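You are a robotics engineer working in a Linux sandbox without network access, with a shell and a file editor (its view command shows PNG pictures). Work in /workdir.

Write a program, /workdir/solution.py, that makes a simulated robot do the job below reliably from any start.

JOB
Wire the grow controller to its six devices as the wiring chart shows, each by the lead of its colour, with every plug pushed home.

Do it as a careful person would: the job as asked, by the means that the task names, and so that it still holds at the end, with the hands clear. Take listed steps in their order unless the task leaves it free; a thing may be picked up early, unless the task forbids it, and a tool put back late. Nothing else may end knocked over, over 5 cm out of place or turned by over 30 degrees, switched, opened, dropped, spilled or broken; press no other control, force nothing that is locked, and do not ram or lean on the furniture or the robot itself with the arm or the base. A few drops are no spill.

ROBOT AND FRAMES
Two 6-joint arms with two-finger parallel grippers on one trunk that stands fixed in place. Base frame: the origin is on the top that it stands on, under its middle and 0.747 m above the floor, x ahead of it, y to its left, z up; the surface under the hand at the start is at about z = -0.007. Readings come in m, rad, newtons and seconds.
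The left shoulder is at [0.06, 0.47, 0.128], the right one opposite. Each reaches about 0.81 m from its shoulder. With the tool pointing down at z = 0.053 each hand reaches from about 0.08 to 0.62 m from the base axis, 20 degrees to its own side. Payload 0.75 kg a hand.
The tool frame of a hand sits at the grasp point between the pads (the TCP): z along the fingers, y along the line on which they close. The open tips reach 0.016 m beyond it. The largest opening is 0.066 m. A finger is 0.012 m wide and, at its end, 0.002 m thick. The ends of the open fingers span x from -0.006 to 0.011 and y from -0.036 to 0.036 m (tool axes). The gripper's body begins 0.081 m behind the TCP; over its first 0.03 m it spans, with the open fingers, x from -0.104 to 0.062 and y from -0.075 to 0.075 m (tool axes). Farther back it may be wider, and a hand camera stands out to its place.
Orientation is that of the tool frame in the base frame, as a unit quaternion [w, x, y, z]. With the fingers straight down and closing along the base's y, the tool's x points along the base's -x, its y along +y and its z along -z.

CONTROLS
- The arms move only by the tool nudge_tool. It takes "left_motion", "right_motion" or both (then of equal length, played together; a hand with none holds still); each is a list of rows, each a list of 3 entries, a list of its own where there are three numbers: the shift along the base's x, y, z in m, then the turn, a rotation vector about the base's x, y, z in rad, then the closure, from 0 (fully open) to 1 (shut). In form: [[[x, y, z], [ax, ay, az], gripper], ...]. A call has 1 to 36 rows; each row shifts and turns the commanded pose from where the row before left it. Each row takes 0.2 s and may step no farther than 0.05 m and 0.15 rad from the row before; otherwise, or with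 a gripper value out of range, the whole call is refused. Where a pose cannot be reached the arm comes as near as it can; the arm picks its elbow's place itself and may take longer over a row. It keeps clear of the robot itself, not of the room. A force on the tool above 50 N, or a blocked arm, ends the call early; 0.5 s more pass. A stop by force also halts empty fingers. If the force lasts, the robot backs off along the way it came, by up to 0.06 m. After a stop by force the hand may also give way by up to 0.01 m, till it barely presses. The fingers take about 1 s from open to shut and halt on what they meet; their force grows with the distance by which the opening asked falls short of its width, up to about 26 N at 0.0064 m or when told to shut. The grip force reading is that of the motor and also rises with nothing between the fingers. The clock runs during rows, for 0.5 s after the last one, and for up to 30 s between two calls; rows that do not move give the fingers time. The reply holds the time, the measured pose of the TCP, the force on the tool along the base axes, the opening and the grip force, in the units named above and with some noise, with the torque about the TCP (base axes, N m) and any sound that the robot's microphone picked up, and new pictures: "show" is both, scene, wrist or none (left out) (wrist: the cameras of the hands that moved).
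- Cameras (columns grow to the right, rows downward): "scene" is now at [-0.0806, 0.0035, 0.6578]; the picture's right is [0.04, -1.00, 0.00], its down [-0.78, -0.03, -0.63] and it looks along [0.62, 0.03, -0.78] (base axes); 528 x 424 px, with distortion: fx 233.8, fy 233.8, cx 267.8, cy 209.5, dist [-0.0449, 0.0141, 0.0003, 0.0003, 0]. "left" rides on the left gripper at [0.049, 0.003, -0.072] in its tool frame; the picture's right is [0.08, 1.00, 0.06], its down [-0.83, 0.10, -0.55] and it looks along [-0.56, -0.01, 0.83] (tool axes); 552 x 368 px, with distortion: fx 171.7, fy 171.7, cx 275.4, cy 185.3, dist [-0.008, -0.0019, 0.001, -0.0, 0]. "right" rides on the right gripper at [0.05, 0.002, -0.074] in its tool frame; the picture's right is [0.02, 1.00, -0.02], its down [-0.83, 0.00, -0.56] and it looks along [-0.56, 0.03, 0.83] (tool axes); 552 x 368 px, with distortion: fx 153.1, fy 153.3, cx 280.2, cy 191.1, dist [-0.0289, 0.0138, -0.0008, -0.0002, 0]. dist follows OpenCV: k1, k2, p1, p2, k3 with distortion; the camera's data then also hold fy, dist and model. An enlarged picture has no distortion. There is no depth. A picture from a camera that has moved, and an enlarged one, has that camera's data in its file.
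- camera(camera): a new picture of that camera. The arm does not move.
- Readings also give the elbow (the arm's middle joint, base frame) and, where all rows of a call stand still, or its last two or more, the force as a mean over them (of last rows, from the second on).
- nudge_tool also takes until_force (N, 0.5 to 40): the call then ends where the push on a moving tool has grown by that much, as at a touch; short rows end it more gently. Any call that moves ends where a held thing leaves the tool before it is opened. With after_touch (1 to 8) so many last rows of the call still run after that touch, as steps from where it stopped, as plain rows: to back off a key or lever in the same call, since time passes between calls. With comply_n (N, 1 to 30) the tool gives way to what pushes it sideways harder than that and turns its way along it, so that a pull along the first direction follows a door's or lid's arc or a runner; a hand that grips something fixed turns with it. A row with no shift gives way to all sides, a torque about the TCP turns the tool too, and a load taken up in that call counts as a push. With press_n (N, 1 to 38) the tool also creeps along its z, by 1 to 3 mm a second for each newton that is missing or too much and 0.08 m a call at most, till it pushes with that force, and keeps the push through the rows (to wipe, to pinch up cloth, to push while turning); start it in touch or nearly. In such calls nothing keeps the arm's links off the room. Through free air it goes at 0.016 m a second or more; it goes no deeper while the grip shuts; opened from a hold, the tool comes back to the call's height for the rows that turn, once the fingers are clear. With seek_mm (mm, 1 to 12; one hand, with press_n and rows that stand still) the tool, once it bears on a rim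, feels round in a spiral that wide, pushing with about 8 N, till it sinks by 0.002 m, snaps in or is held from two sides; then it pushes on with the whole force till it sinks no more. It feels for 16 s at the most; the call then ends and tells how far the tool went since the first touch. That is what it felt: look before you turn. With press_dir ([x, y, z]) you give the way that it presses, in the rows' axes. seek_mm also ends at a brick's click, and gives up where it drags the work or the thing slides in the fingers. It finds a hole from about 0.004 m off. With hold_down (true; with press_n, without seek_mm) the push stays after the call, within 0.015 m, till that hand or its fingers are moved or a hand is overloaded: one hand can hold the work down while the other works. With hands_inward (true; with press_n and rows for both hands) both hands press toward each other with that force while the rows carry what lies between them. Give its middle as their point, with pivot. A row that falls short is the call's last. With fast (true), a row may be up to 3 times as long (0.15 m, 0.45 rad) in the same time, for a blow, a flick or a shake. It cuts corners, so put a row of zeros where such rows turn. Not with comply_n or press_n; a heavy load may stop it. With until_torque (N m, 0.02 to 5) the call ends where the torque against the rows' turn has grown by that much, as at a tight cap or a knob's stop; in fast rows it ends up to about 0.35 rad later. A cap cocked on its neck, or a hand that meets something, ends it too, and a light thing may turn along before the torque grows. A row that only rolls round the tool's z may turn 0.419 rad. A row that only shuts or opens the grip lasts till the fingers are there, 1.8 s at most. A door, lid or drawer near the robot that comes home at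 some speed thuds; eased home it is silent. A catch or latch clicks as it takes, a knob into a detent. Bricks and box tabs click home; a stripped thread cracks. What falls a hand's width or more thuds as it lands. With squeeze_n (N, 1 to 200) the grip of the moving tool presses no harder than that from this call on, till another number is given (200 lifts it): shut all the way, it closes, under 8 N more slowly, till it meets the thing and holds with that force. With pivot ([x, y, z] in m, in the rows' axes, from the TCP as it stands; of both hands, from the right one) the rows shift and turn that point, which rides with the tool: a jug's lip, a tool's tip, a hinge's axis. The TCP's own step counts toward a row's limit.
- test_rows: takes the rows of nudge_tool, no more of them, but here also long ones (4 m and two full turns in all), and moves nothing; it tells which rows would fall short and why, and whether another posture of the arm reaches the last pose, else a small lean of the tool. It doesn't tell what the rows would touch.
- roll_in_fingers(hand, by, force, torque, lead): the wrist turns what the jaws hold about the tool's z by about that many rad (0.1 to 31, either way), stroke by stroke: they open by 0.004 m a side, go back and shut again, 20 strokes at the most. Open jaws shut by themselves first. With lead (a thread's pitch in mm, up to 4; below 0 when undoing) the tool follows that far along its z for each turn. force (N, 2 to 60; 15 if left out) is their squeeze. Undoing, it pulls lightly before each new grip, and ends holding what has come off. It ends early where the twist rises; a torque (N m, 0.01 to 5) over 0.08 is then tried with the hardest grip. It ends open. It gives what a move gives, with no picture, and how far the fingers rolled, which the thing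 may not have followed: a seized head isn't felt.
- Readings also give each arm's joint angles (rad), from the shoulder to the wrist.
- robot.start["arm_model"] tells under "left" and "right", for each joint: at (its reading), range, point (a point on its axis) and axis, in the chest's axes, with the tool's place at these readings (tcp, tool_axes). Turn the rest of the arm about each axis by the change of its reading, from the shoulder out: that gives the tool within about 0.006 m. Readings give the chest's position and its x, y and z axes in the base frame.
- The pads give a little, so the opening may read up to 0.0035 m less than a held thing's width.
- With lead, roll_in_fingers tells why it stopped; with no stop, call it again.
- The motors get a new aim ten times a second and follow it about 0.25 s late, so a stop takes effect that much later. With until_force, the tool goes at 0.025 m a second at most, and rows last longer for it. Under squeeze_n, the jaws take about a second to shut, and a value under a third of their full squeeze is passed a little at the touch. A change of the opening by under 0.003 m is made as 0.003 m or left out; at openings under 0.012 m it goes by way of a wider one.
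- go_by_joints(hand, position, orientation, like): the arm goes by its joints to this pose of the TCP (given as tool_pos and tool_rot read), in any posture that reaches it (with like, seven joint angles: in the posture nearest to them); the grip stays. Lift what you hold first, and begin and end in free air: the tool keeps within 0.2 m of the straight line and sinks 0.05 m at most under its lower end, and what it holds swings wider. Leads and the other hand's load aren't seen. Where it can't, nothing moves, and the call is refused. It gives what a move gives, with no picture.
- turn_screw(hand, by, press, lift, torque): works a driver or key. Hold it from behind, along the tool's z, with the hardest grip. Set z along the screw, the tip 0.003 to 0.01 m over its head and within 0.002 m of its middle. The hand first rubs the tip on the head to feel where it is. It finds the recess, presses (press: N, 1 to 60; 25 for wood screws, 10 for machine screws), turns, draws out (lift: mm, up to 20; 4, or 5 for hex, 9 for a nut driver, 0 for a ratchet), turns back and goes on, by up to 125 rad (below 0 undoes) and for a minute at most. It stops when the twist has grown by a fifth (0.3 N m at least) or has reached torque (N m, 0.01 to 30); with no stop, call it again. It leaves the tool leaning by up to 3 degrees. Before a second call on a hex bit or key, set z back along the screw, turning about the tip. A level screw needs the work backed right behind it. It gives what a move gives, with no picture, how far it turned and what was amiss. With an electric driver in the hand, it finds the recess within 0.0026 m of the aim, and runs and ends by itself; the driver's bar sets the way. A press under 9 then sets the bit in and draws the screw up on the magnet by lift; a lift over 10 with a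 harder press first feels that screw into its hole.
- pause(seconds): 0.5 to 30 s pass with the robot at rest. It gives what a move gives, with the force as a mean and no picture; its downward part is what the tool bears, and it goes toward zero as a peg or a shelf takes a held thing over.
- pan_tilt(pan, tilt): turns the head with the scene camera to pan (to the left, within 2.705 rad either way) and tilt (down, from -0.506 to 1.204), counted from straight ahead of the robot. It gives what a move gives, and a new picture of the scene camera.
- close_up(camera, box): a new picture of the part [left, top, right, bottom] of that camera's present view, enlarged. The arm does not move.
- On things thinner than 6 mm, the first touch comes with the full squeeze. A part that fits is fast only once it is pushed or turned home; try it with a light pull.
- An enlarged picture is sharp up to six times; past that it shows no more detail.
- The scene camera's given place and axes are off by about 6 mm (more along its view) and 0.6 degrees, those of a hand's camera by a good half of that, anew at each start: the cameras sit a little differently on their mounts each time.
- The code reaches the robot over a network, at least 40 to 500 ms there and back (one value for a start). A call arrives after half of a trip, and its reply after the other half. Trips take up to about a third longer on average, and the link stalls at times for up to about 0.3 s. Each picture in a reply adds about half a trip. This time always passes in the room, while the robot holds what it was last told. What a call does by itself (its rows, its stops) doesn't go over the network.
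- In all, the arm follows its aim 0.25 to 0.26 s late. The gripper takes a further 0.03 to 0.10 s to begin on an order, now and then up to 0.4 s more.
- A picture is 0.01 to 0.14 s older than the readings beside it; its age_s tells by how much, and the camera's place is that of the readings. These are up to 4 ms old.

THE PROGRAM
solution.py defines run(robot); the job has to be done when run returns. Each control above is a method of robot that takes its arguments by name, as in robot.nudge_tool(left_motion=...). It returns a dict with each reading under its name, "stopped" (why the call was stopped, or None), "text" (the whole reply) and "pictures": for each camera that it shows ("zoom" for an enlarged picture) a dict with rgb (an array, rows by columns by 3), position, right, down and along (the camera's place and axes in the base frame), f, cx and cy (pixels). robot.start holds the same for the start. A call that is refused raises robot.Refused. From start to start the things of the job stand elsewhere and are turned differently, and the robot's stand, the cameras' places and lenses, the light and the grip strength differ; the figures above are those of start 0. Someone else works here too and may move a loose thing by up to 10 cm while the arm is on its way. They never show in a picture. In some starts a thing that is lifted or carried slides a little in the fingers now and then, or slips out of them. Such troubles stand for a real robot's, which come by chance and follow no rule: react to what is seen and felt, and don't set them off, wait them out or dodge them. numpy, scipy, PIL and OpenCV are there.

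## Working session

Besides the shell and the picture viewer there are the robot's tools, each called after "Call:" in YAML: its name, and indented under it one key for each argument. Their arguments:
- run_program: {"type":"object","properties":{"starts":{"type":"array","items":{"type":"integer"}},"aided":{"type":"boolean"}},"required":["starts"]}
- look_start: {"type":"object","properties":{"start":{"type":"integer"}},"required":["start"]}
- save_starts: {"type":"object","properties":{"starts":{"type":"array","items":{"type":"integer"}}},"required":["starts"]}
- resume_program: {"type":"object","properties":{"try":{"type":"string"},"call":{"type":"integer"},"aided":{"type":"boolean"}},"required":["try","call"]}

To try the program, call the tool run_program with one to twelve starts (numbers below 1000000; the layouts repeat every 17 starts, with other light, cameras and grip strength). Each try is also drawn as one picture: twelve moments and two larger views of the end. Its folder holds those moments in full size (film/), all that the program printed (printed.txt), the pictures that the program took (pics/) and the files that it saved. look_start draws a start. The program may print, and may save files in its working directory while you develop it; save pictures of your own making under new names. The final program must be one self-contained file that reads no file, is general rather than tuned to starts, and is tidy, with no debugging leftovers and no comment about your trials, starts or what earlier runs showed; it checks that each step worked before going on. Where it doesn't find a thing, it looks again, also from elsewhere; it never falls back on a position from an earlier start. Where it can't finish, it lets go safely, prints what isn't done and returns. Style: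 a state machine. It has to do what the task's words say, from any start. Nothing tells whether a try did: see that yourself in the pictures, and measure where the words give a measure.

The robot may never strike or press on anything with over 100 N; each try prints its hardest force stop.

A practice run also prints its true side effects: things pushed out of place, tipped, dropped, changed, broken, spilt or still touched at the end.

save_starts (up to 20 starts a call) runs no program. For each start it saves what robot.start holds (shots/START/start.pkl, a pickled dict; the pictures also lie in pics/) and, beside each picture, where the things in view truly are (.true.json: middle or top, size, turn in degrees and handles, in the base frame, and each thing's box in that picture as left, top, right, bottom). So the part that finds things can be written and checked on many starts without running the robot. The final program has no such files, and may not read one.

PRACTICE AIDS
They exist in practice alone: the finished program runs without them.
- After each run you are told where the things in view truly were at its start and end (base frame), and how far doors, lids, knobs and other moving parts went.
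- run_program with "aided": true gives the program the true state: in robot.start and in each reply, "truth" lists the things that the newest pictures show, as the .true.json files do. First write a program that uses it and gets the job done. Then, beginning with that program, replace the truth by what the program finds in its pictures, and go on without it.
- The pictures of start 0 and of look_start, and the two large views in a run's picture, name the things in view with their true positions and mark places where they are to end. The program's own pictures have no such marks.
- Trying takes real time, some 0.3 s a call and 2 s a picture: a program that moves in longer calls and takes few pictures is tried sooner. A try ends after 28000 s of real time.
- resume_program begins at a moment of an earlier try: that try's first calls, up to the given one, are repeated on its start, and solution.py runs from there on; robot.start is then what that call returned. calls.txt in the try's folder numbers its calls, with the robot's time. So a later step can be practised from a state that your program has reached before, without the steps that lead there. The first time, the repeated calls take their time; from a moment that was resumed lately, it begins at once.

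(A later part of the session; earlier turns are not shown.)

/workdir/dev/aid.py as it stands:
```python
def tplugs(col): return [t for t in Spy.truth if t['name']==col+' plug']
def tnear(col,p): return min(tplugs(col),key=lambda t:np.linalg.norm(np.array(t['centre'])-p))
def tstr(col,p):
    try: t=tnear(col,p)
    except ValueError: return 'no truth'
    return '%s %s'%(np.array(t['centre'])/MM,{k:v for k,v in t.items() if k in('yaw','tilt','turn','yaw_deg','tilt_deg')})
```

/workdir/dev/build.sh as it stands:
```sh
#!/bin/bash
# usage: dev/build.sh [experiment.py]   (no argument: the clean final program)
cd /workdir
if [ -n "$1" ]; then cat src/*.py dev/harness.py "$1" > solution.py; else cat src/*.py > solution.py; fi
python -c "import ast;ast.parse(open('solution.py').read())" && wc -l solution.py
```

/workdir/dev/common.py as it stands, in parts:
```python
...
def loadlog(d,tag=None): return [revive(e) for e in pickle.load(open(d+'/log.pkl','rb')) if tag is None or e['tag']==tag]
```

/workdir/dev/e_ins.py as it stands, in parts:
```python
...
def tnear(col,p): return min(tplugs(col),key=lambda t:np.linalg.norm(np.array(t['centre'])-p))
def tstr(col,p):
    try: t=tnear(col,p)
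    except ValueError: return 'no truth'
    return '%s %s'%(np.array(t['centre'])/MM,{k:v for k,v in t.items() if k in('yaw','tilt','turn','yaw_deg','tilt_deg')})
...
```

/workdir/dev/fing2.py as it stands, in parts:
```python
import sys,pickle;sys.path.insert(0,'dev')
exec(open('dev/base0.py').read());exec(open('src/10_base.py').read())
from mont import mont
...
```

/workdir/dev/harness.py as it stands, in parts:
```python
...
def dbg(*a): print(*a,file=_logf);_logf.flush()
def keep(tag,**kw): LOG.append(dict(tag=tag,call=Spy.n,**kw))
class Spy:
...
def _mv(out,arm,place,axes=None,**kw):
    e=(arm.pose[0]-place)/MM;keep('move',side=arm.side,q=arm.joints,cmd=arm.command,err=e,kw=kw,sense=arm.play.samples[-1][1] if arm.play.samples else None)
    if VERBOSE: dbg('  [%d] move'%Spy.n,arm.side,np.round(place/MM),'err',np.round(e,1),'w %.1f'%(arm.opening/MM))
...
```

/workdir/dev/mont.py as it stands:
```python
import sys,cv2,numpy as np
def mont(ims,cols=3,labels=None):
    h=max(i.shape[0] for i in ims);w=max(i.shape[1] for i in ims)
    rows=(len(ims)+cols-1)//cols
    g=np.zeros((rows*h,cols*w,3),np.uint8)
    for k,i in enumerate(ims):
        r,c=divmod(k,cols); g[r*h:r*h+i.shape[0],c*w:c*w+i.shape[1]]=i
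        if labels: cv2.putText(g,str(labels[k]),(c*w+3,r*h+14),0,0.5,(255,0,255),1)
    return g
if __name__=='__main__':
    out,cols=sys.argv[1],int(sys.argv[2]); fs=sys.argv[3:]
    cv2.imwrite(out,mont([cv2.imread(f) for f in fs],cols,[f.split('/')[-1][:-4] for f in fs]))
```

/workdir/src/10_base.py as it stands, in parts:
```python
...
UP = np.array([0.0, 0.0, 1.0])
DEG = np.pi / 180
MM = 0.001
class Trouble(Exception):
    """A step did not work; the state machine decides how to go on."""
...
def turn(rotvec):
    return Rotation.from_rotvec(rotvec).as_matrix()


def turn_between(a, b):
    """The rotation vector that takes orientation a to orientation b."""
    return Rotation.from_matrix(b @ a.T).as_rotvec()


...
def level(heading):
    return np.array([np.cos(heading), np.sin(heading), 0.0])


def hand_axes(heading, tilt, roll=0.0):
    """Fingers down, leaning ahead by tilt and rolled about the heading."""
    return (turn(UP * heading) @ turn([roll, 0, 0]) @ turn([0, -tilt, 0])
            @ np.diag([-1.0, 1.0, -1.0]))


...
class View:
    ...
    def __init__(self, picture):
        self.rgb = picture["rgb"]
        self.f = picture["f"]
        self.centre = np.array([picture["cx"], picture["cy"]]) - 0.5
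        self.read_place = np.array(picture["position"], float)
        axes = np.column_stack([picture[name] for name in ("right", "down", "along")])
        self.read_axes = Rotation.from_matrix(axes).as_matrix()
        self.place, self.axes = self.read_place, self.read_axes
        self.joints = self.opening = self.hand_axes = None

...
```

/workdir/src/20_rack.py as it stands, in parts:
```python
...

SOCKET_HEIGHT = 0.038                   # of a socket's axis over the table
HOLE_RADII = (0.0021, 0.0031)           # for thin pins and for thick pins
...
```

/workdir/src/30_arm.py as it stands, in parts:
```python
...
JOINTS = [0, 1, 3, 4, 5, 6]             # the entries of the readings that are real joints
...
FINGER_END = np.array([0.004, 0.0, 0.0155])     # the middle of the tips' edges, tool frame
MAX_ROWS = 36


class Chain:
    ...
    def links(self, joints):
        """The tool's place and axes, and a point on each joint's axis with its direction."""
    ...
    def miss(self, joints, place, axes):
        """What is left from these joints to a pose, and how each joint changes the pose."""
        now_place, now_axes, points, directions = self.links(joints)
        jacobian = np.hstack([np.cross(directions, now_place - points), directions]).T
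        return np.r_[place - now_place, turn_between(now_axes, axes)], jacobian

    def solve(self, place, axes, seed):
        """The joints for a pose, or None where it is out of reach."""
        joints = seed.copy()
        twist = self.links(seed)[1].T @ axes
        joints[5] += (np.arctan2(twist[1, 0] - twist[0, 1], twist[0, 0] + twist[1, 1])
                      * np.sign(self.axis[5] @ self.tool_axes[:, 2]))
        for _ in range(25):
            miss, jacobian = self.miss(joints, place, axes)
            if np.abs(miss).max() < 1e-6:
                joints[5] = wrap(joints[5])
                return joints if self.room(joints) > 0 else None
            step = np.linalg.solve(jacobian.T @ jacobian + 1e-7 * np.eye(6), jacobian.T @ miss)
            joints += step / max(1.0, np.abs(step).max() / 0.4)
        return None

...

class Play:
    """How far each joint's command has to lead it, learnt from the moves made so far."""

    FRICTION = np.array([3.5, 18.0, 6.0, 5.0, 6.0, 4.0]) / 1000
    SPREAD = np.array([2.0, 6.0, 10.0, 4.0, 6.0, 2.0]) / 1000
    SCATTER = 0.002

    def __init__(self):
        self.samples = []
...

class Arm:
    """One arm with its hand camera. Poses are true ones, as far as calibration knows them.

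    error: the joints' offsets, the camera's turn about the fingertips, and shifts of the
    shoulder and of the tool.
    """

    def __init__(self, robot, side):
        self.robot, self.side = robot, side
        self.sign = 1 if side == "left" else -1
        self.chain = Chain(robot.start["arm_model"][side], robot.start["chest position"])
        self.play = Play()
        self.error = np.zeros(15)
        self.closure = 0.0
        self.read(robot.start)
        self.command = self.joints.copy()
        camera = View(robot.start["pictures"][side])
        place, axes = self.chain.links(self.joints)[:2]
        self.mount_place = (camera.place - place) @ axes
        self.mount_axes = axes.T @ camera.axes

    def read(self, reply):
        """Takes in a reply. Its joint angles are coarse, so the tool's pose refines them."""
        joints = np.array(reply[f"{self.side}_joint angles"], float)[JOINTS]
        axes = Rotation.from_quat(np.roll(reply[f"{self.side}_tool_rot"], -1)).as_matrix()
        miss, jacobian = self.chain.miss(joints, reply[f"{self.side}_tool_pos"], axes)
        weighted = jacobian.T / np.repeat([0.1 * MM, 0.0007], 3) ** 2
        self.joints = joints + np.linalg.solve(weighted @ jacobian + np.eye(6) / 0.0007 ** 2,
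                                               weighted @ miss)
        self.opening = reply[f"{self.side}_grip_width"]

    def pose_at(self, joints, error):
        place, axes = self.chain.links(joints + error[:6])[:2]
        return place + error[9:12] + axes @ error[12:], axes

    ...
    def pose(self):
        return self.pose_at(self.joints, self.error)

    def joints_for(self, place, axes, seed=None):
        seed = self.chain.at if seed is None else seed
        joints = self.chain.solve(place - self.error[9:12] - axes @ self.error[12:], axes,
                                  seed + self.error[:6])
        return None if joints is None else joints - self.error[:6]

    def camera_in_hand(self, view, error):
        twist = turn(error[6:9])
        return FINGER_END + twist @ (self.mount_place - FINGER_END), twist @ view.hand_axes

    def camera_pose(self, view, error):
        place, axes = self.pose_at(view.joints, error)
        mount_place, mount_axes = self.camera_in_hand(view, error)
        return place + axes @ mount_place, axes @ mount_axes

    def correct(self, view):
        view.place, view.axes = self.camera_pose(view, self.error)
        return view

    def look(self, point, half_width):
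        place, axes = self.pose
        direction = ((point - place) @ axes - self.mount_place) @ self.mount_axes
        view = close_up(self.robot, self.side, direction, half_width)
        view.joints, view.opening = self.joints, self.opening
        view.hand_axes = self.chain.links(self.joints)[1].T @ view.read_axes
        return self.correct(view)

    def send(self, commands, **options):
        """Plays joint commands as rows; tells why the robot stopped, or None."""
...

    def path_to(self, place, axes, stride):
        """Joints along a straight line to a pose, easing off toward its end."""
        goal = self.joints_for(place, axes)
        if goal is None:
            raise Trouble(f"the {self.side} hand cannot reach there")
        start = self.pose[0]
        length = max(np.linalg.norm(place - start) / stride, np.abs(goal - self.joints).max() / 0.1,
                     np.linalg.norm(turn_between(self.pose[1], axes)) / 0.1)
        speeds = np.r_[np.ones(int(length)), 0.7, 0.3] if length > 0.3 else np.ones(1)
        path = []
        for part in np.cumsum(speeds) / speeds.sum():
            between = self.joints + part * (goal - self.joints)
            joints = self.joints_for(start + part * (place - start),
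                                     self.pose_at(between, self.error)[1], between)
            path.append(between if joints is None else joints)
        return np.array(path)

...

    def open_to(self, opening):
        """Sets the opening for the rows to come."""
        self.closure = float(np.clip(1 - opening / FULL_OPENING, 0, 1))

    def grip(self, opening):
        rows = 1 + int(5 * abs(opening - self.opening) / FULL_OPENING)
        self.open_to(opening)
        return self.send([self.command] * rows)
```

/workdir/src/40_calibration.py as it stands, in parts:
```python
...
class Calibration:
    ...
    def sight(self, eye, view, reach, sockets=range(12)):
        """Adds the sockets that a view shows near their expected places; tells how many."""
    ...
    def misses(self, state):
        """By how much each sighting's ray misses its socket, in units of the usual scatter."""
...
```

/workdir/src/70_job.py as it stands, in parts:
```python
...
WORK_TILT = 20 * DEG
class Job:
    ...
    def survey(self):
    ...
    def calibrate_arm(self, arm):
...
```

View /workdir/dev/m.png

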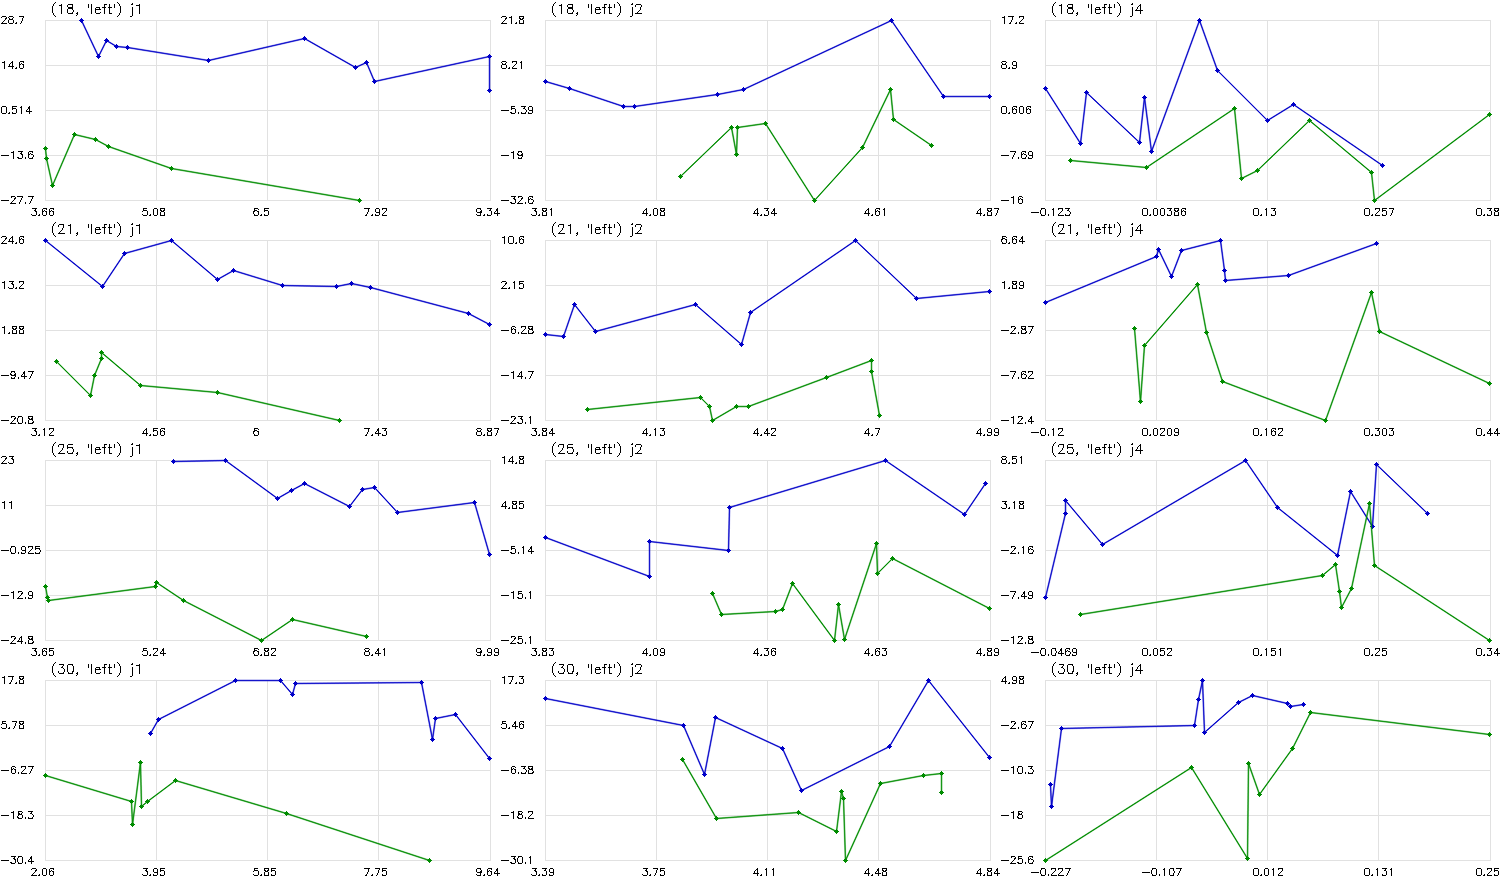

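```bash
cd /workdir; cat > /tmp/a.py <<'E'
import sys;sys.path.insert(0,'dev')
from common import *
np.set_printoptions(precision=1,suppress=True,linewidth=220,formatter={'float':lambda x:'%5.1f'%x})
for s in (21,18):
    d='runs/013_start%d'%s;L=loadlog(d);c=[e for e in L if e['tag']=='cal'][0];cal=c['cal'];mt={e['side']:e['mount'] for e in L if e['tag']=='fingers'}
    M=cal.misses(cal.state);k=0
    for eye,v,so,rays in cal.sightings:
        m=np.linalg.norm(M[k:k+len(so)],axis=1);k+=len(so)
        if v.joints is None: print('head',m);continue
        p,R=eye.chain.links(v.joints)[:2]
        if s==21 or eye.side=='left':print(eye.side[0],(v.read_place-p-R@mt[eye.side])/MM,1000*turn_between(eye.mount_axes,v.hand_axes),so,m)
arm=cal.eyes[1]
for e in L:
    if e['tag']=='move' and e['side']=='left':
        p,R=arm.chain.links(e['cmd']-e['sense']*Play.FRICTION)[:2];print(e['call'],1000*arm.chain.miss(e['q'],p,R)[0],1000*(e['cmd']-e['q']),e['sense'].astype(int))
E
python /tmp/a.py
```

```text
head [  0.7   0.8   0.5]
head [  0.3   0.1   0.2   0.1   0.1   0.8]
head [  0.4   0.8   0.2]
l [ -0.5  -0.4  -0.0] [  1.9  -0.1  -0.9] [0, 1, 2, 3, 4, 5, 8] [  4.4   3.9   3.2   2.7   1.9   1.2   5.5]
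l [  0.1  -0.3  -0.1] [ -1.4  -0.7  -2.2] [0, 1, 2, 3, 8] [  0.5   1.1   1.7   2.8   1.4]
l [  0.1   0.2   0.1] [ -0.5  -0.0  -0.3] [0, 1, 2, 8] [  0.6   1.4   1.5   2.0]
l [ -0.2  -0.0   0.1] [ -0.3   0.1  -0.3] [0, 6, 7, 8] [  9.9   0.8   1.5   6.9]
l [ -0.1   0.3   0.0] [  0.6   0.4  -2.1] [6, 7] [  0.2   2.2]
l [ -0.3  -0.2  -0.0] [  0.3  -0.1  -0.4] [0, 8] [  1.4   2.2]
l [ -0.3  -0.1   0.3] [ -0.2   0.3  -1.0] [1, 2, 3, 4] [  0.5   0.4   0.3   0.9]
r [ -0.1   0.2  -0.0] [ -0.1   0.8  -0.6] [0, 1, 2, 3, 4, 5] [  1.2   1.3   1.2   1.2   1.3   1.4]
r [ -0.0   0.5  -0.0] [ -0.5   0.2   0.3] [3, 4, 5, 9] [  1.7   1.4   1.6   0.9]
r [  0.2  -0.2   0.1] [  0.6   1.1  -0.2] [1, 2, 4, 5, 9] [  1.5   1.3   1.1   0.8   0.4]
r [  0.0  -0.0   0.1] [ -1.1   0.7  -0.2] [5, 9, 10, 11] [  0.5   0.8   0.7   0.5]
r [  0.0   0.0  -0.2] [ -0.2  -0.3  -1.0] [11] [  0.3]
r [ -0.2   0.1   0.1] [ -0.4   0.2   0.7] [9] [  1.4]
r [ -0.2   0.2   0.1] [ -0.9   0.5  -0.0] [2, 3, 4] [  0.3   0.6   0.4]
head [  0.1   0.5   1.1]
head [  0.3   0.3   0.1   0.1   0.4   0.6]
head [  0.5   0.3   0.9]
l [  0.1  -0.2   0.1] [  0.3  -1.2   1.3] [0, 1, 2, 3, 4, 5] [  0.9   0.9   0.7   0.9   0.5   0.3]
l [  0.6  -0.2  -0.7] [ -4.3  -2.2  -0.0] [0, 1, 2, 3, 4, 8] [  0.4   0.3   0.4   0.5   0.5   0.8]
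l [  0.4   0.7   0.4] [  0.7   0.4   1.8] [0, 1, 2, 8] [  0.4   0.4   0.6   1.1]
l [ -0.5  -0.2  -0.2] [ -0.7  -1.7   1.4] [0, 1, 6, 7, 8] [  0.5   0.8   0.2   0.5   0.2]
l [ -0.1  -0.0  -0.3] [  0.7   0.3   0.2] [6] [  0.1]
l [ -0.2  -1.0  -0.4] [ -0.6  -0.5   0.9] [8] [  2.7]
l [ -0.3  -0.5   0.1] [ -0.8   0.3   0.4] [1, 2, 3] [  0.5   0.3   0.5]
1 [ -0.2   0.9  -3.4   3.4  -3.8  -1.2] [ -3.0 -23.1  21.8  -4.7  -7.0  -5.4] [-1 -1  1  0  1 -1]
10 [  2.7  -2.8   3.4 -12.9  -9.1  -4.1] [  1.6  16.1 -10.0  -0.4 -10.0  -1.8] [ 1  1  0  0 -1  1]
15 [  0.8  -0.2   6.6 -11.2  -0.7   3.5] [  0.9   9.5 -16.2  -0.2   0.9  -0.0] [ 1  1 -1 -1 -1  1]
17 [  0.1  -1.2   6.6 -24.8   6.7   1.9] [ -8.1   6.7 -16.6   9.0   4.6   0.3] [-1  1 -1 -1  1  1]
19 [  1.4  -0.2   2.5   5.9 -10.8   2.1] [  1.1 -17.8  -1.3 -14.2  -0.3   9.6] [-1 -1  1  1 -1 -1]
21 [  1.8  -2.5  -0.8  -3.7   1.0   3.9] [  1.9  -7.2  -1.2  -4.4   1.5   9.2] [ 1 -1  1 -1  1  1]
23 [  2.6  -1.0   0.0   4.5  -1.7   6.7] [ -1.3  28.7  -4.5  -4.5  -1.4  10.2] [-1  1  1  1 -1 -1]
25 [  2.9  -5.0   3.4 -12.2  -3.2   3.0] [  2.1  23.0 -25.6  -0.1   7.9   2.2] [ 1  1 -1 -1  1  1]
27 [  2.6  -4.9   8.2 -15.0  -4.9   3.5] [  2.0  17.2 -32.6   8.6  17.2  -0.0] [ 1  1 -1  1  1  1]
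29 [  2.3   0.4  -0.9   6.5  -1.4  -2.1] [ -3.3 -11.6  -8.2  -1.6   2.9  -6.6] [-1 -1 -1  1  1 -1]
55 [  2.1  -2.3   1.0  -6.0  -3.9   0.6] [  1.0  22.2  -0.9  -7.5 -10.5   5.0] [ 1  1  1 -1 -1  1]
56 [  2.6  -0.8   0.4  -6.2  -2.8   4.9] [ -6.8  20.0   3.1  -7.8 -12.0   6.1] [ 0  1  1 -1 -1  1]
58 [  2.5  -1.4  -0.6  -5.3  -0.3   6.1] [ -6.6 -11.0 -10.6   4.9  -1.3  -1.8] [ 0 -1 -1  1  1 -1]
59 [  2.3  -1.6   2.3   1.8 -15.0   3.3] [  4.8  17.3   0.8 -15.3 -10.9  19.2] [-1  1  1  1 -1 -1]
60 [  2.7  -2.5   1.3   1.2 -16.5  -3.8] [  8.6  20.3   1.1 -16.9 -16.0  19.8] [ 0  1  1  1 -1  0]
62 [  4.0  -0.9  -0.9   8.7 -18.3   5.2] [  7.8  -8.6  -9.3 -32.3  -9.5  31.2] [ 0 -1 -1  0  1  0]
63 [  1.5  -3.5   4.5 -20.2   2.6   6.7] [ -1.3  13.9 -18.8   3.8   3.9   3.1] [ 1  1 -1 -1  1  1]
64 [  2.4  -2.4   2.8 -14.2   6.9   4.9] [ -8.9  15.3  -4.3   6.7  -8.8  -5.7] [ 0  1  1 -1 -1  1]
66 [  3.1  -2.2   4.5 -24.5   1.8   3.6] [ -9.8 -27.7 -10.8  12.4  -5.5  -9.0] [ 0 -1 -1  1  1 -1]
67 [  1.6  -0.7  -2.8   5.6  -4.2   2.5] [  1.6 -14.8   0.9  -1.6  -5.4   3.4] [-1 -1 -1  1  1 -1]
```

```bash
cd /workdir; cat > /tmp/a.py <<'E'
import sys;sys.path.insert(0,'dev')
from common import *
np.set_printoptions(precision=1,suppress=True,linewidth=220,formatter={'float':lambda x:'%5.1f'%x})
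D=pickle.load(open('/tmp/lag.pkl','rb'));A=[]
for k,(Q,Ld,S,T) in D.items():
    H=[]
    for i in range(1,len(Q)):
        if abs(Q[i]-Q[i-1]).max()<.25:
            h=np.where(S[i]*S[i-1]<0,1000*(Ld[i]-Ld[i-1])*S[i]/2,np.nan)
            if np.isfinite(h[1]):H.append(h);A.append(np.r_[h,T[i,1]])
    if H and k[1]=='left': print(k,np.array(H)[:,1])
A=np.array(A);print(np.nanmean(A,0),np.nanstd(A,0),np.polyfit(A[:,6],A[:,1],1))
# posture dependence of lead, pooled
H=np.array([3.5,16,6,5,5.5,4])/1000
Q,Ld,S,T=[np.vstack([v[i] for k,v in D.items()]) for i in range(4)];Y=1000*(Ld-S*H)
print('range',Q.min(0),Q.max(0))
for j in range(6):
    ok=(S[:,j]!=0);X=np.c_[np.ones(len(Q)),Q[:,1:5],T[:,1:5]][ok];r=least_squares(lambda b:X@b-Y[ok,j],np.zeros(X.shape[1]),loss='soft_l1',f_scale=3);print(j,r.x,'mad',1.5*np.median(abs(r.fun)),'raw',1.5*np.median(abs(Y[ok,j]-np.median(Y[ok,j]))),abs(r.fun).max())
for k,(Q,Ld,S,T) in D.items():
    if abs(Ld).max()>.06:i=np.flatnonzero(abs(Ld).max(1)>.06)[0];print(k,i,Q[i],1000*Ld[i])
E
python /tmp/a.py
```

```text
(18, 'left') [ 15.5  14.5  21.5]
(19, 'left') [ 16.1  10.1  16.6  20.0]
(20, 'left') [ 23.8  21.2]
(21, 'left') [ 15.3  13.2  12.5  17.2]
(22, 'left') [ 17.8  17.5  19.5  20.9]
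(23, 'left') [ 17.9  16.7  16.5  21.1]
(25, 'left') [ 18.1  16.0  16.5  19.7]
(28, 'left') [ 15.2  23.0  16.1  18.3]
(29, 'left') [ 22.5  20.6  20.3  24.8]
(30, 'left') [ 17.4   9.1  12.2  18.9]
(31, 'left') [ 16.0   8.9  12.1]
(32, 'left') [ 17.6  14.3  18.1  22.1]
[  0.3  18.1   5.6   2.0   4.3   2.6   5.9] [  0.1   3.6   2.6   2.3   3.4   3.6   2.4] [  1.0  12.0]
range [  0.4  -0.6   0.3  -0.6   0.5  -0.9] [  1.7   1.0   2.7   0.3   2.0   2.7]
0 [166.9 -102.6 -55.1 -12.0 -30.3   6.8 -15.2 -34.0  -5.3] mad 3.9169981272125605 raw 6.273135633897975 18.215826849866332
1 [198.9 150.9 -47.8 -15.7 -65.4 -28.7  32.7 -23.8 -78.6] mad 7.386397919643297 raw 10.185745885492866 43.779437717731845
2 [-22.1 -203.2   4.3  32.0  34.2  24.9 -41.5  52.5  56.6] mad 7.835728157207135 raw 11.265699454852562 53.82432239727389
3 [-132.0  53.7  28.4 -55.1   7.3  -2.6  19.0 -58.8 -63.3] mad 6.122198435076795 raw 11.506930553335685 30.528902919516145
4 [195.5 -30.5 -78.5 -43.3 -78.2  -3.3  14.6 -77.1 -90.8] mad 6.7255027629171105 raw 9.756016427358405 44.287249045463014
5 [-119.7  14.5  44.5  31.6  63.9   3.5 -15.2  54.5 147.5] mad 8.26317301899431 raw 9.876518415487423 36.08447553886774
(22, 'left') 7 [  1.2   0.9   0.7  -0.3   1.3   1.1] [ -0.0  38.0 -73.4   7.5  35.3 -10.5]
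(28, 'left') 14 [  1.2  -0.5   2.7  -0.4   1.0   1.9] [-38.4  59.6  13.5  -1.6 -72.1 -11.5]
(29, 'left') 2 [  1.4   0.7   0.8  -0.5   1.4   1.1] [  2.2  36.6 -61.2  -5.0  29.1  -1.2]
```

```bash
cd /workdir; cat > /tmp/a.py <<'E'
import sys;sys.path.insert(0,'dev')
from common import *
np.set_printoptions(precision=1,suppress=True,linewidth=220,formatter={'float':lambda x:'%4.0f'%x})
for s,sd in ((28,1),(29,1)):
    d='runs/013_start%d'%s;L=loadlog(d);cal=[e for e in L if e['tag']=='cal'][0]['cal'];arm=cal.eyes[sd]
    for e in L:
        if e['tag']=='move' and e['side']==arm.side:
            p,R=arm.chain.links(e['cmd']-e['sense']*Play.FRICTION)[:2];print(e['call'],p/MM,1000*arm.chain.miss(e['q'],p,R)[0],'err',e['err'])
E
python /tmp/a.py
```

```text
1 [ 300  370  280] [   2    1   -3    8   -0    0] err [  -2   -1    3]
10 [ 194  188  123] [   3   -4    4  -23    3    4] err [  -2    3   -4]
15 [ 262   61  175] [   2   -4    8  -26    2    5] err [  -2    5  -10]
17 [ 283   72  180] [   2   -0    8  -30   -1    6] err [   0   -2   -2]
19 [ 266  184  173] [   2   -2    0    1   -3   -2] err [  -1    2   -1]
21 [ 240  245  171] [   2   -1   -3   -0   13   -0] err [  -1    0    2]
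23 [ 253  343   57] [   3   -1   -4    5   13   -0] err [  -2    1    2]
25 [ 278  170   65] [   4   -4    4  -13   -3   -5] err [   1   -1    1]
27 [ 292   51   67] [   4   -5    8  -18   -2   -0] err [   1    0   -0]
29 [ 301  370  282] [   3    0   -1    2    1    3] err [   1    0    2]
51 [ 281  225   90] [   3   -3    1   -8    2    3] err [  -1    1    1]
52 [ 282  223   50] [   4   -3    1   -6   -2    7] err [  -0    0    1]
54 [ 283  223   89] [   5   -4    1   -6    3   -2] err [   0    1    1]
55 [ 174  356   87] [   4   -2   -5    3   11    1] err [  -3    0    5]
56 [ 174  356   46] [   4   -3  -10  -13   15    6] err [  -3    0    8]
58 [ 176  352   84] [   4   -2  -12    1   14    2] err [  -2   -4    9]
59 [ 277  130   94] [   4   -2   -2  -10   -3    0] err [  -0   -3    8]
60 [ 276  131   50] [   3   -2   -5   -4    4    5] err [   0   -2    6]
62 [ 277  134   88] [   5   -3   -4   -3   -4   -2] err [  -1    2    4]
63 [ 300  369  279] [   2    1   -9    7    5   -2] err [   0   -0    8]
1 [ 300  370  280] [   1   -1   -7   20   -4   -0] err [  -1    1    7]
10 [ 247   61  119] [   2   -4    2   -1    1    1] err [  -2    4   -6]
15 [ 278  -81  180] [   2   -4    7  -13   -3    7] err [  -2   -1   -6]
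17 [ 322   36  170] [   1   -2    4   -0  -25    8] err [  -4    4  -10]
19 [ 320  103  179] [   2   -2    0   -4   -6   13] err [  -2    1    1]
21 [ 358  186   62] [   3   -4   -1    6   -6    5] err [  -1    2   -0]
23 [ 330   15   68] [   4   -6    4   -8   -7    6] err [   2   -0   -0]
25 [ 306 -101   70] [   4   -6    8  -10   -6    8] err [   0    2   -2]
27 [ 308  371  283] [   3   -2   -6   14   -4    3] err [   5   -0   13]
51 [ 339   68   94] [   2   -5    3   -1   -5   10] err [   2   -2    1]
52 [ 335   75   47] [   4   -4    1    2   -2   11] err [  -3    3   -5]
54 [ 340   69  100] [   4   -5    6  -11  -14    8] err [   1   -1    3]
55 [ 296  212   93] [   2   -3   -3    7    0   14] err [   0   -1    5]
56 [ 296  213   48] [   3   -4   -3    5    0    7] err [  -1    1    0]
58 [ 301  209   94] [   4   -4   -3   -2  -10   10] err [   2   -3    6]
59 [ 324  -49   96] [   4   -5    6   -6  -15    6] err [   1   -1    1]
60 [ 318  -46   50] [   1   -5    3   -0  -11    4] err [  -2    2   -4]
62 [ 322  -49  102] [   2   -6   13  -19  -21    7] err [   0   -1   -1]
63 [ 303  371  273] [   2   -1   -5   16   -9    3] err [   1    0   -0]
```

```bash
cd /workdir; python - <<'E'
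s=open('src/30_arm.py').read()
i=s.index('class Play:');j=s.index('class Arm:')
s=s[:i]+'''def lead_of(joints, senses):
    """How far the command leads joints that turn in these senses, by friction and by sag."""
    lean = np.sin(joints[..., 1:2]) * np.eye(6)[1]
    return senses * (JOINT_FRICTION + 0.005 * lean) + JOINT_SAG - 0.017 * lean


'''+s[j:]
s=s.replace('''MAX_ROWS = 36
''','''JOINT_FRICTION = np.array([0.003, 0.016, 0.0055, 0.004, 0.005, 0.003])    # rad of command
JOINT_SAG = np.array([0.0, 0.002, -0.01, 0.0, 0.0, 0.0])
MAX_ROWS = 36
''')
s=s.replace("        self.play = Play()\n","")
s=s.replace('''        place, axes = self.chain.links(self.joints)[:2]
        self.mount_place = (camera.place - place) @ axes
        self.mount_axes = axes.T @ camera.axes
''','''        self.read_mount_place = (camera.place - self.chain.tcp) @ self.chain.tool_axes
        self.mount_place = self.read_mount_place
        self.mount_axes = self.chain.tool_axes.T @ camera.axes
''')
i=s.index('    def read(self, reply):');j=s.index('    def pose_at(')
s=s[:i]+'''    def read(self, reply):
        joints = np.array(reply[f"{self.side}_joint angles"], float)[JOINTS]
        axes = Rotation.from_quat(np.roll(reply[f"{self.side}_tool_rot"], -1)).as_matrix()
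        self.joints = self.chain.refine(joints, reply[f"{self.side}_tool_pos"], axes)
        self.opening = reply[f"{self.side}_grip_width"]

'''+s[j:]
s=s.replace('''    def solve(self, place, axes, seed):''','''    def refine(self, joints, place, axes):
        """Coarsely read joints, brought to agree with the tool's finely read pose."""
        miss, jacobian = self.miss(joints, place, axes)
        weighted = jacobian.T / np.repeat([0.1 * MM, 0.0006], 3) ** 2
        return joints + np.linalg.solve(weighted @ jacobian + np.eye(6) / 0.002 ** 2,
                                        weighted @ miss)

    def solve(self, place, axes, seed):''')
i=s.index('    def camera_in_hand(');j=s.index('    def correct(self, view):')
s=s[:i]+'''    def camera_pose(self, view, error):
        place, axes = self.pose_at(view.joints, error)
        twist = turn(error[6:9])
        mount_place = FINGER_END + twist @ (self.mount_place - FINGER_END)
        return place + axes @ mount_place, axes @ twist @ self.mount_axes

'''+s[j:]
s=s.replace('''        view.joints, view.opening = self.joints, self.opening
        view.hand_axes = self.chain.links(self.joints)[1].T @ view.read_axes
''','''        axes = view.read_axes @ self.mount_axes.T
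        place = view.read_place - axes @ self.read_mount_place
        view.joints = self.joints = self.chain.refine(self.joints, place, axes)
        view.opening = self.opening
''')
i=s.index('    def path_to(');j=s.index('    def open_to(')
s=s[:i]+'''    def path(self, joints, place, axes, stride):
        """Joints along a straight line to a pose, easing off toward its end."""
        goal = self.joints_for(place, axes)
        if goal is None:
            raise Trouble(f"the {self.side} hand cannot reach there")
        start, start_axes = self.pose_at(joints, self.error)
        length = max(np.linalg.norm(place - start) / stride, np.abs(goal - joints).max() / 0.11,
                     np.linalg.norm(turn_between(start_axes, axes)) / 0.11)
        speeds = np.r_[np.ones(int(length)), 0.65, 0.3, 0.05]
        path = []
        for part in np.cumsum(speeds) / speeds.sum():
            between = joints + part * (goal - joints)
            straight = self.joints_for(start + part * (place - start),
                                       self.pose_at(between, self.error)[1], between)
            path.append(between if straight is None else straight)
        return path

    def move(self, places, axes=None, stride=0.035, trust=1.0):
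        """Moves straight to a place, or through several, with the joints' play made up for.

        Where the arm comes to rest tells where its command lies. trust is how far to go by
        that: 0 for a move that may end in touch with something.
        """
        axes = self.pose[1] if axes is None else axes
        path = [self.joints]
        for place in np.reshape(places, (-1, 3)):
            path += self.path(path[-1], place, axes, stride)
        path = np.array(path[1:])
        rest = lead_of(self.joints, 0)
        sense = np.clip((self.command - self.joints - rest) / (lead_of(self.joints, 1) - rest), -1, 1)
        senses = []
        for step in np.diff(path, axis=0, prepend=[self.joints]):
            sense = np.clip(sense + step / 0.001, -1, 1)
            senses.append(sense)
        stopped = self.send(path + lead_of(path, np.array(senses)))
        if stopped:
            raise Trouble(f"the {self.side} arm was stopped: {stopped}")
        self.command = self.command + trust * (self.joints - path[-1])

'''+s[j:]
open('src/30_arm.py','w').write(s)
s=open('src/10_base.py').read()
s=s.replace("self.joints = self.opening = self.hand_axes = None","self.joints = self.opening = None")
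open('src/10_base.py','w').write(s)
s=open('dev/harness.py').read()
s=s.replace("""    e=(arm.pose[0]-place)/MM;keep('move',side=arm.side,q=arm.joints,cmd=arm.command,err=e,kw=kw,sense=arm.play.samples[-1][1] if arm.play.samples else None)""","""    place=np.reshape(place,(-1,3))[-1];e=(arm.pose[0]-place)/MM;keep('move',side=arm.side,q=arm.joints,cmd=arm.command,err=e,kw=kw)""")
open('dev/harness.py','w').write(s)
E
sed -i 's/^SOCKET_HEIGHT = 0.038 /SOCKET_HEIGHT = 0.040 /' src/20_rack.py
cat dev/aid.py > dev/e_ins.py; cat >> dev/e_ins.py <<'E'
def main(robot):
    global VERBOSE
    VERBOSE=False
    job=Job(robot);job.survey();arm=job.arms[0];job.calibrate_arm(arm)
    cal=job.calibration;rng=np.random.default_rng(1)
    G=hand_axes(0,WORK_TILT).T@np.array([0,0,-.0112]);D=hand_axes(0,WORK_TILT).T@[1,0,0]
    for col,near,no in(('white',[.399,.032,0],3),('red',[.309,.166,0],1)):
        rack=job.rack;VERBOSE=True
        def snap(tag,hw=.4):
            v=arm.look(arm.pose[0]+arm.pose[1]@G,hw);keep('snap',name=tag,view=v,pose=arm.pose,rack=job.rack,truth=Spy.truth,arm=arm)
            dbg('   ',tag,'grip pt',(arm.pose[0]+arm.pose[1]@G)/MM,'truth',tstr(col,arm.pose[0]));return v
        arm.move(np.array(near)+.09*UP,hand_axes(0,WORK_TILT));arm.look(arm.pose[0]-.05*UP,.9)
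        t=tnear(col,np.array(near));c=np.array(t['centre']);h=(t['yaw']+90)*DEG;ax=hand_axes(h,WORK_TILT);back=.002*(col=='white')
        arm.open_to(.03);p=c-ax@G-back*level(h)
        arm.move(p+.04*UP,ax);arm.move(p+.012*UP,ax,stride=.01);arm.move(p-.002*UP,ax,stride=.005,trust=0)
        arm.grip(0);arm.move(p+.06*UP,ax);snap('lifted')
        ax=hand_axes(rack.heading,WORK_TILT);TIP=G+(t['size'][2]/2+back)*D
        at=lambda d,o=(0,0):job.rack.sockets[no]+job.rack.axes@[d,*o]-ax@TIP
        tip=lambda:(arm.pose[0]+arm.pose[1]@TIP-job.rack.sockets[no])@job.rack.axes/MM
        arm.move(at(-.03)+.02*UP,ax);arm.move([at(-.03),at(-.014)],ax,stride=.005);v=snap('pre');dbg(cal.sight(arm,v,4*MM,[no]),tip());cal.solve();dbg(tip())
        VERBOSE=False
        for k in range(3): arm.move([at(-.016),at(-.003)],ax,stride=.003,trust=1 if k==0 else .5);dbg('trial',tip())
        snap('near')
        for k in range(14):
            o=rng.uniform(-1.8,1.8,2)*MM
            arm.move([at(-.016),at(-.003)],ax,stride=.003,trust=.5);a=tip()
            arm.move([at(-.012,o),at(.003,o)],ax,stride=.003,trust=0);dbg('trial',a,'aim',o/MM,'tip',tip())
        for k in range(5):
            arm.move([at(-.012),at(.003)],ax,stride=.003,trust=0);dbg('tip',tip())
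            if tip()[0]>1.5:break
        snap('in')
        for d in np.arange(.007,.04,.004):
            arm.move(at(d),ax,trust=0,stride=.004);dbg(Spy.n,'d',round(d/MM),'tip',tip(),'F',Spy.last['left_wrist_force'],'w',arm.opening)
        snap('home')
        arm.move(arm.pose[0]-.001*rack.inward,ax,trust=0);dbg(tip());arm.grip(.022);snap('open');arm.move(arm.pose[0]+.04*UP-.01*rack.inward);snap('away',.6)
E
dev/build.sh dev/e_ins.py
```

```text
887 solution.py
```

Call:
run_program:
  starts: [17]
  aided: true

```text
start 17: the program ran to its end; ended at 188 s after 79 calls; force stops 1, the hardest at 50 N; side effects: gc white lead b is still touched; picture: runs/014_start17/film.png
truly, at the start (base frame, m): red lead middle [0.208, 0.208, -0.004]; red plug middle [0.293, 0.205, 0.0], turned -121.0 degrees; red plug middle [0.309, 0.166, 0.0], turned -103.0 degrees; blue lead middle [0.287, -0.073, -0.003]; blue plug middle [0.393, -0.015, 0.0], turned -71.0 degrees; blue plug middle [0.369, -0.122, 0.0], turned -97.0 degrees; yellow lead middle [0.249, 0.367, -0.004]; yellow plug middle [0.338, 0.302, 0.0], turned -138.0 degrees; yellow plug middle [0.291, 0.291, 0.0], turned -130.0 degrees; black lead middle [0.358, -0.283, -0.004]; black plug middle [0.441, -0.218, 0.0], turned -61.0 degrees; black plug middle [0.436, -0.246, 0.0], turned -39.0 degrees; white lead middle [0.295, 0.056, -0.004]; white plug middle [0.388, 0.079, 0.0], turned -100.0 degrees; white plug middle [0.399, 0.032, 0.0], turned -90.0 degrees; green lead middle [0.328, -0.122, -0.004]
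truly, at the end (base frame, m): red lead middle [0.208, 0.208, -0.004]; red plug middle [0.293, 0.205, 0.0], turned -121.0 degrees; red plug middle [0.309, 0.166, 0.0], turned -103.0 degrees; blue lead middle [0.287, -0.073, -0.003]; blue plug middle [0.393, -0.015, 0.0], turned -71.0 degrees; blue plug middle [0.369, -0.123, 0.0], turned -97.0 degrees; yellow lead middle [0.249, 0.367, -0.004]; yellow plug middle [0.338, 0.302, 0.0], turned -138.0 degrees; yellow plug middle [0.291, 0.291, 0.0], turned -130.0 degrees; black lead middle [0.358, -0.283, -0.004]; black plug middle [0.441, -0.218, 0.0], turned -61.0 degrees; black plug middle [0.436, -0.246, 0.0], turned -39.0 degrees; white lead middle [0.324, 0.0, 0.002]; white plug middle [0.394, 0.078, 0.0], turned -65.0 degrees; white plug middle [0.435, -0.009, 0.027], turned -82.0 degrees; green lead middle [0.328, -0.122, -0.004]
EXC ution.py", line 528, in move
    raise Trouble(f"the {self.side} arm was stopped: {stopped}")
<run_path>.Trouble: the left arm was stopped: stopped in row 7 (left hand): the force on the tool passed its limit at 50 N (the readings are from after the stop); the commanded pose is now the measured one
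```

```bash
cd /workdir; tail -n +7 runs/014_start17/log.txt
```

```text
solve n 35 [1, 2, 3, 4] med 0.32 max 0.7 [-0.85  0.1  -0.17  2.48 -0.8   0.78  0.04 -0.37 -0.03] [-0.01 -0.01 -0.01 -0.21  0.22  0.29] rack [454.47   8.01  29.82]
  [27] move left [399.  32.  90.] err [ 2.  -2.6 -1.4] w 65.6
  [29] move left [397.  32.  51.] err [-0.1  1.1  1.2] w 29.6
  [30] move left [397.  32.  23.] err [-1.1  0.7  0.4] w 29.6
  [31] move left [397.  32.   9.] err [-0.4 -0.6  2.1] w 29.8
  [33] move left [397.  32.  71.] err [ 0.1  0.2 -1.8] w 11.7
    lifted grip pt [397.12  32.13  58.59] truth [399.  33.  58.] {'yaw': -90.0, 'tilt': 90}
  [35] move left [401. -13.  61.] err [ 0.9 -0.1  1.1] w 11.9
  [36] move left [417. -11.  41.] err [-2.1 -0.5 -0.1] w 11.9
    pre grip pt [414.75 -11.46  29.88] truth [417. -10.  29.] {'yaw': -84.0, 'tilt': 90}
1 [-16.08  -0.05  -0.1 ]
solve n 36 [3] med 0.30 max 0.7 [-0.83  0.07 -0.08  2.47 -0.87  0.86 -0.02 -0.36 -0.03] [-0.   -0.01 -0.01 -0.28  0.21  0.32] rack [454.44   8.09  29.55]
[-16.19  -0.14   0.02]
trial [-2.71  0.41 -0.9 ]
trial [-2.88 -0.65 -0.35]
trial [-2.04  0.41  0.3 ]
    near grip pt [428.67  -9.19  30.17] truth [431.  -7.  30.] {'yaw': -84.0, 'tilt': 90}
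trial [-2.84 -0.87 -0.06] aim [0.04 1.62] tip [-0.53 -0.2   0.06]
trial [-2.83  0.23  0.63] aim [-1.28  1.62] tip [-2.41 -1.81  0.75]
trial [-2.8  -0.01 -0.26] aim [-0.68 -0.28] tip [-1.36 -0.27 -0.75]
trial [-2.07 -0.45 -0.27] aim [ 1.18 -0.33] tip [-1.19  0.45 -0.19]
trial [-3.39  0.66 -1.91] aim [ 0.18 -1.7 ] tip [-0.4  -0.31 -0.07]
trial [-3.29  0.74  0.57] aim [0.91 0.14] tip [-0.24 -0.04  0.02]
trial [-2.16  0.62 -0.68] aim [-0.61  1.04] tip [-2.   -1.3   0.02]
trial [-2.2   0.15 -0.67] aim [-0.71 -0.17] tip [-0.74 -0.22 -0.26]
trial [-2.68  0.79 -0.31] aim [-1.32 -0.35] tip [-2.16 -1.36 -0.75]
trial [-2.45  0.68 -0.04] aim [-1.07 -0.86] tip [-2.39 -1.36 -1.21]
trial [-3.02  0.16 -0.01] aim [ 0.9  -0.79] tip [-0.56 -0.22 -0.62]
trial [-2.3  -0.21 -1.29] aim [-0.05  1.73] tip [-1.33 -0.73 -0.14]
trial [-3.62 -0.4  -0.76] aim [1.66 0.81] tip [-1.06 -0.14 -0.49]
trial [-2.47 -0.06 -0.33] aim [ 0.15 -0.8 ] tip [-0.45 -0.02 -0.86]
tip [-0.16 -0.15 -0.72]
tip [-0.07 -0.16 -0.75]
tip [-0.58 -0.09 -0.91]
tip [-0.34 -0.17 -0.78]
tip [-0.46 -0.17 -0.93]
    in grip pt [430.54  -9.59  28.9 ] truth [433.  -8.  29.] {'yaw': -84.0, 'tilt': 92}
76 d 7 tip [ 0.77 -0.52 -0.9 ] F [-21.7, 28.1, -0.1] w 0.0119
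77 d 11 tip [ 1.87 -0.84 -1.52] F [-26.0, 32.4, 1.3] w 0.0121
78 d 15 tip [ 2.37 -1.37 -3.11] F [-26.1, 28.0, 4.3] w 0.0122
  [79] STOP stopped in row 7 (left hand): the force on the tool passed its limit at 50 N (the readings are from after the stop); the commanded pose is now the measured one
Traceback (most recent call last):
  File "solution.py", line 837, in run
    try: main(Spy(robot))
         ~~~~^^^^^^^^^^^^
  File "solution.py", line 885, in main
    arm.move(at(d),ax,trust=0,stride=.004);dbg(Spy.n,'d',round(d/MM),'tip',tip(),'F',Spy.last['left_wrist_force'],'w',arm.opening)
    ~~~~~~~~^^^^^^^^^^^^^^^^^^^^^^^^^^^^^^
  File "solution.py", line 819, in g
    out=f(*a,**kw);after(out,*a,**kw);return out
  File "solution.py", line 528, in move
    raise Trouble(f"the {self.side} arm was stopped: {stopped}")
<run_path>.Trouble: the left arm was stopped: stopped in row 7 (left hand): the force on the tool passed its limit at 50 N (the readings are from after the stop); the commanded pose is now the measured one

calls 79 real 277 sim 187.7
```

```bash
cd /workdir; cat > /tmp/a.py <<'E'
import sys;sys.path.insert(0,'dev')
from common import *
np.set_printoptions(precision=2,suppress=True,linewidth=220,formatter={'float':lambda x:'%7.2f'%x})
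class Rb: start=pickle.load(open('shots/0/start.pkl','rb'))
A=Arm(Rb,'left');L=[(t,r) for t,s,r in pickle.load(open('runs/008_start0/log.pkl','rb')) if 'cmd' in r]
Q=[];C=[];W=[]
for t,r in L: A.read(r);Q.append(A.joints);C.append(r['cmd']);W.append(np.r_[r['left_wrist_force'],r['left_torque']])
Q=np.array(Q);C=np.array(C);W=np.array(W);J=A.chain.miss(Q[0],np.zeros(3),np.eye(3))[1]
print('per joint: reading diff between + and - sliding, lead diff')
for j in range(6):
    up=np.r_[3:6,22:24]+24*j if j!=1 else np.r_[3:6]+24;dn=np.r_[11:18]+24*j if j!=1 else np.r_[14:18]+24
    print(j,W[up].mean(0)-W[dn].mean(0),1000*((C-Q)[up].mean(0)-(C-Q)[dn].mean(0)))
print('-J^-T columns');print(-np.linalg.inv(J))
print('-pinv Jv');print(-np.linalg.pinv(J[:3]))
for d,lo,hi in(('011_start17',52,76),('014_start17',72,79)):
  LL=loadlog('runs/'+d);R={e['call']:e['r'] for e in LL if e['tag']=='call'}
  for e in LL:
    if e['tag']=='move' and lo<=e['call']<=hi:
        r=R[e['call']];w=np.r_[r['left_wrist_force'],r['left_torque']];J=A.chain.miss(e['q'],np.zeros(3),np.eye(3))[1];print(e['call'],(1000*(e['cmd']-e['q'])).round().astype(int),w,-J.T@w)
E
python /tmp/a.py
```

```text
per joint: reading diff between + and - sliding, lead diff
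0 [   3.02   -0.19    0.27    0.00    0.02   -0.00] [   7.45   -0.13    2.73   -1.18   -2.31    0.58]
1 [  -6.57    8.37    9.53    0.22    0.07    0.05] [   0.16   36.88    0.36    1.46    1.01   -1.31]
2 [   8.59  -12.65    4.01    0.02    0.05    0.04] [  -0.19    0.10    5.96    2.15    6.35   -3.79]
3 [  -0.42    1.23   -0.53   -0.00   -0.25   -0.19] [   0.10   -0.13    0.52   11.30    0.95   -4.35]
4 [   2.33   -2.36   -1.64   -0.56   -0.28   -0.21] [  -0.06   -0.19   -1.32    1.31   12.18   -1.88]
5 [  -0.89    2.46   -0.58   -0.21   -0.11   -0.13] [   0.28   -0.07   -0.76    1.27    3.23    3.34]
-J^-T columns
[[   1.90    1.36    0.00   -0.26    0.36   -0.10]
 [  -1.73    2.41    1.40   -0.45   -0.23   -0.16]
 [   2.73   -3.81    1.47    0.72    0.61    0.25]
 [  -0.61    0.08   -0.70    0.48   -1.28    0.19]
 [  -0.37    1.73   -2.71   -1.18   -0.69   -0.42]
 [   2.42    0.86    1.20   -0.11    1.18   -1.12]]
-pinv Jv
[[   1.61    1.05   -0.07]
 [  -1.15    1.17    2.12]
 [   1.49   -1.62    0.08]
 [   0.69    0.16    0.03]
 [   1.27   -1.60   -0.73]
 [  -0.00   -0.00   -0.00]]
52 [ -6  16 -36   7  21 -10] [  -8.60   13.10    1.20   -0.08    0.11    0.10] [   1.21   -0.67   -4.02   -0.41   -3.06   -0.12]
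54 [ -8  19 -46  11  23 -13] [ -10.00   13.80    0.40   -0.10    0.04    0.09] [   0.90   -1.20   -4.61   -0.56   -3.27   -0.12]
56 [ -9  20 -47  11  25 -13] [ -13.60   17.00   -0.10   -0.20   -0.22   -0.08] [   0.41   -1.65   -5.83   -0.67   -3.91   -0.01]
58 [-14  23 -50   8  21 -17] [ -17.30   18.70    0.50   -0.19   -0.23   -0.04] [  -0.48   -1.61   -6.60   -1.05   -4.53   -0.05]
60 [-16  22 -45   0   9 -19] [ -22.90   22.10    3.10   -0.15   -0.27    0.06] [  -1.49   -0.69   -7.40   -1.42   -5.64   -0.13]
62 [-21  21 -46  -8  -9 -26] [ -17.90   10.60    7.90    0.68    0.18    0.44] [  -3.22    2.07   -3.40   -1.29   -4.09   -0.16]
64 [-23  16 -49 -12  -6 -28] [ -23.90   19.50    4.40    0.53    0.23    0.41] [  -2.52   -0.82   -7.43   -1.82   -6.17   -0.19]
66 [-25  10 -50 -13  -3 -24] [ -29.00   26.50    0.10   -0.03   -0.22    0.12] [  -2.35   -3.42  -10.51   -2.13   -7.19   -0.14]
68 [-26 -17 -54 -24  -7 -19] [ -30.10   27.50   -8.90   -0.15   -0.17    0.08] [  -2.49   -8.43  -13.60   -2.79   -7.57   -0.14]
70 [-25   6 -53 -23  -4 -20] [ -29.40   26.40   -2.10   -0.32   -0.24    0.07] [  -2.50   -4.57  -11.00   -2.38   -7.02   -0.19]
72 [-27 -23 -57 -28  -9 -19] [ -24.70   18.10   -8.50    0.48    0.11    0.25] [  -3.40   -8.03  -11.17   -2.60   -6.14   -0.07]
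74 [-30 -16 -67 -32  -6 -24] [ -35.50   30.70  -10.40   -0.06   -0.23    0.15] [  -3.36  -10.06  -15.71   -3.25   -8.77   -0.18]
76 [-29   2 -53 -31 -16 -23] [ -34.90   29.10   -0.80   -0.14    0.02    0.21] [  -3.50   -4.82  -12.32   -2.96   -8.37   -0.24]
72 [ -8  13 -26   3   6  -9] [ -17.70   24.40    0.00   -0.17   -0.23   -0.03] [   0.48   -2.30   -6.29   -0.59   -5.65   -0.05]
73 [ -7  16 -32   1  12  -8] [ -16.00   22.20   -1.10   -0.17   -0.26   -0.03] [   0.49   -2.70   -6.05   -0.56   -5.11   -0.05]
74 [ -7  13 -25   0   6  -5] [ -17.90   25.40   -0.40   -0.23   -0.25   -0.03] [   0.75   -2.56   -6.56   -0.57   -5.79   -0.07]
76 [-12  10 -19  -6  -5  -6] [ -21.70   28.10   -0.10   -0.23   -0.30    0.05] [   0.04   -2.71   -7.23   -0.85   -6.62   -0.15]
77 [-15  11 -22 -11 -18 -14] [ -26.00   32.40    1.30   -0.07   -0.27    0.17] [  -0.28   -2.55   -8.10   -0.96   -7.94   -0.20]
78 [-20  13 -31 -12 -17 -20] [ -26.10   28.00    4.30    0.36    0.09    0.49] [  -1.63   -1.03   -6.86   -1.26   -7.74   -0.33]
```

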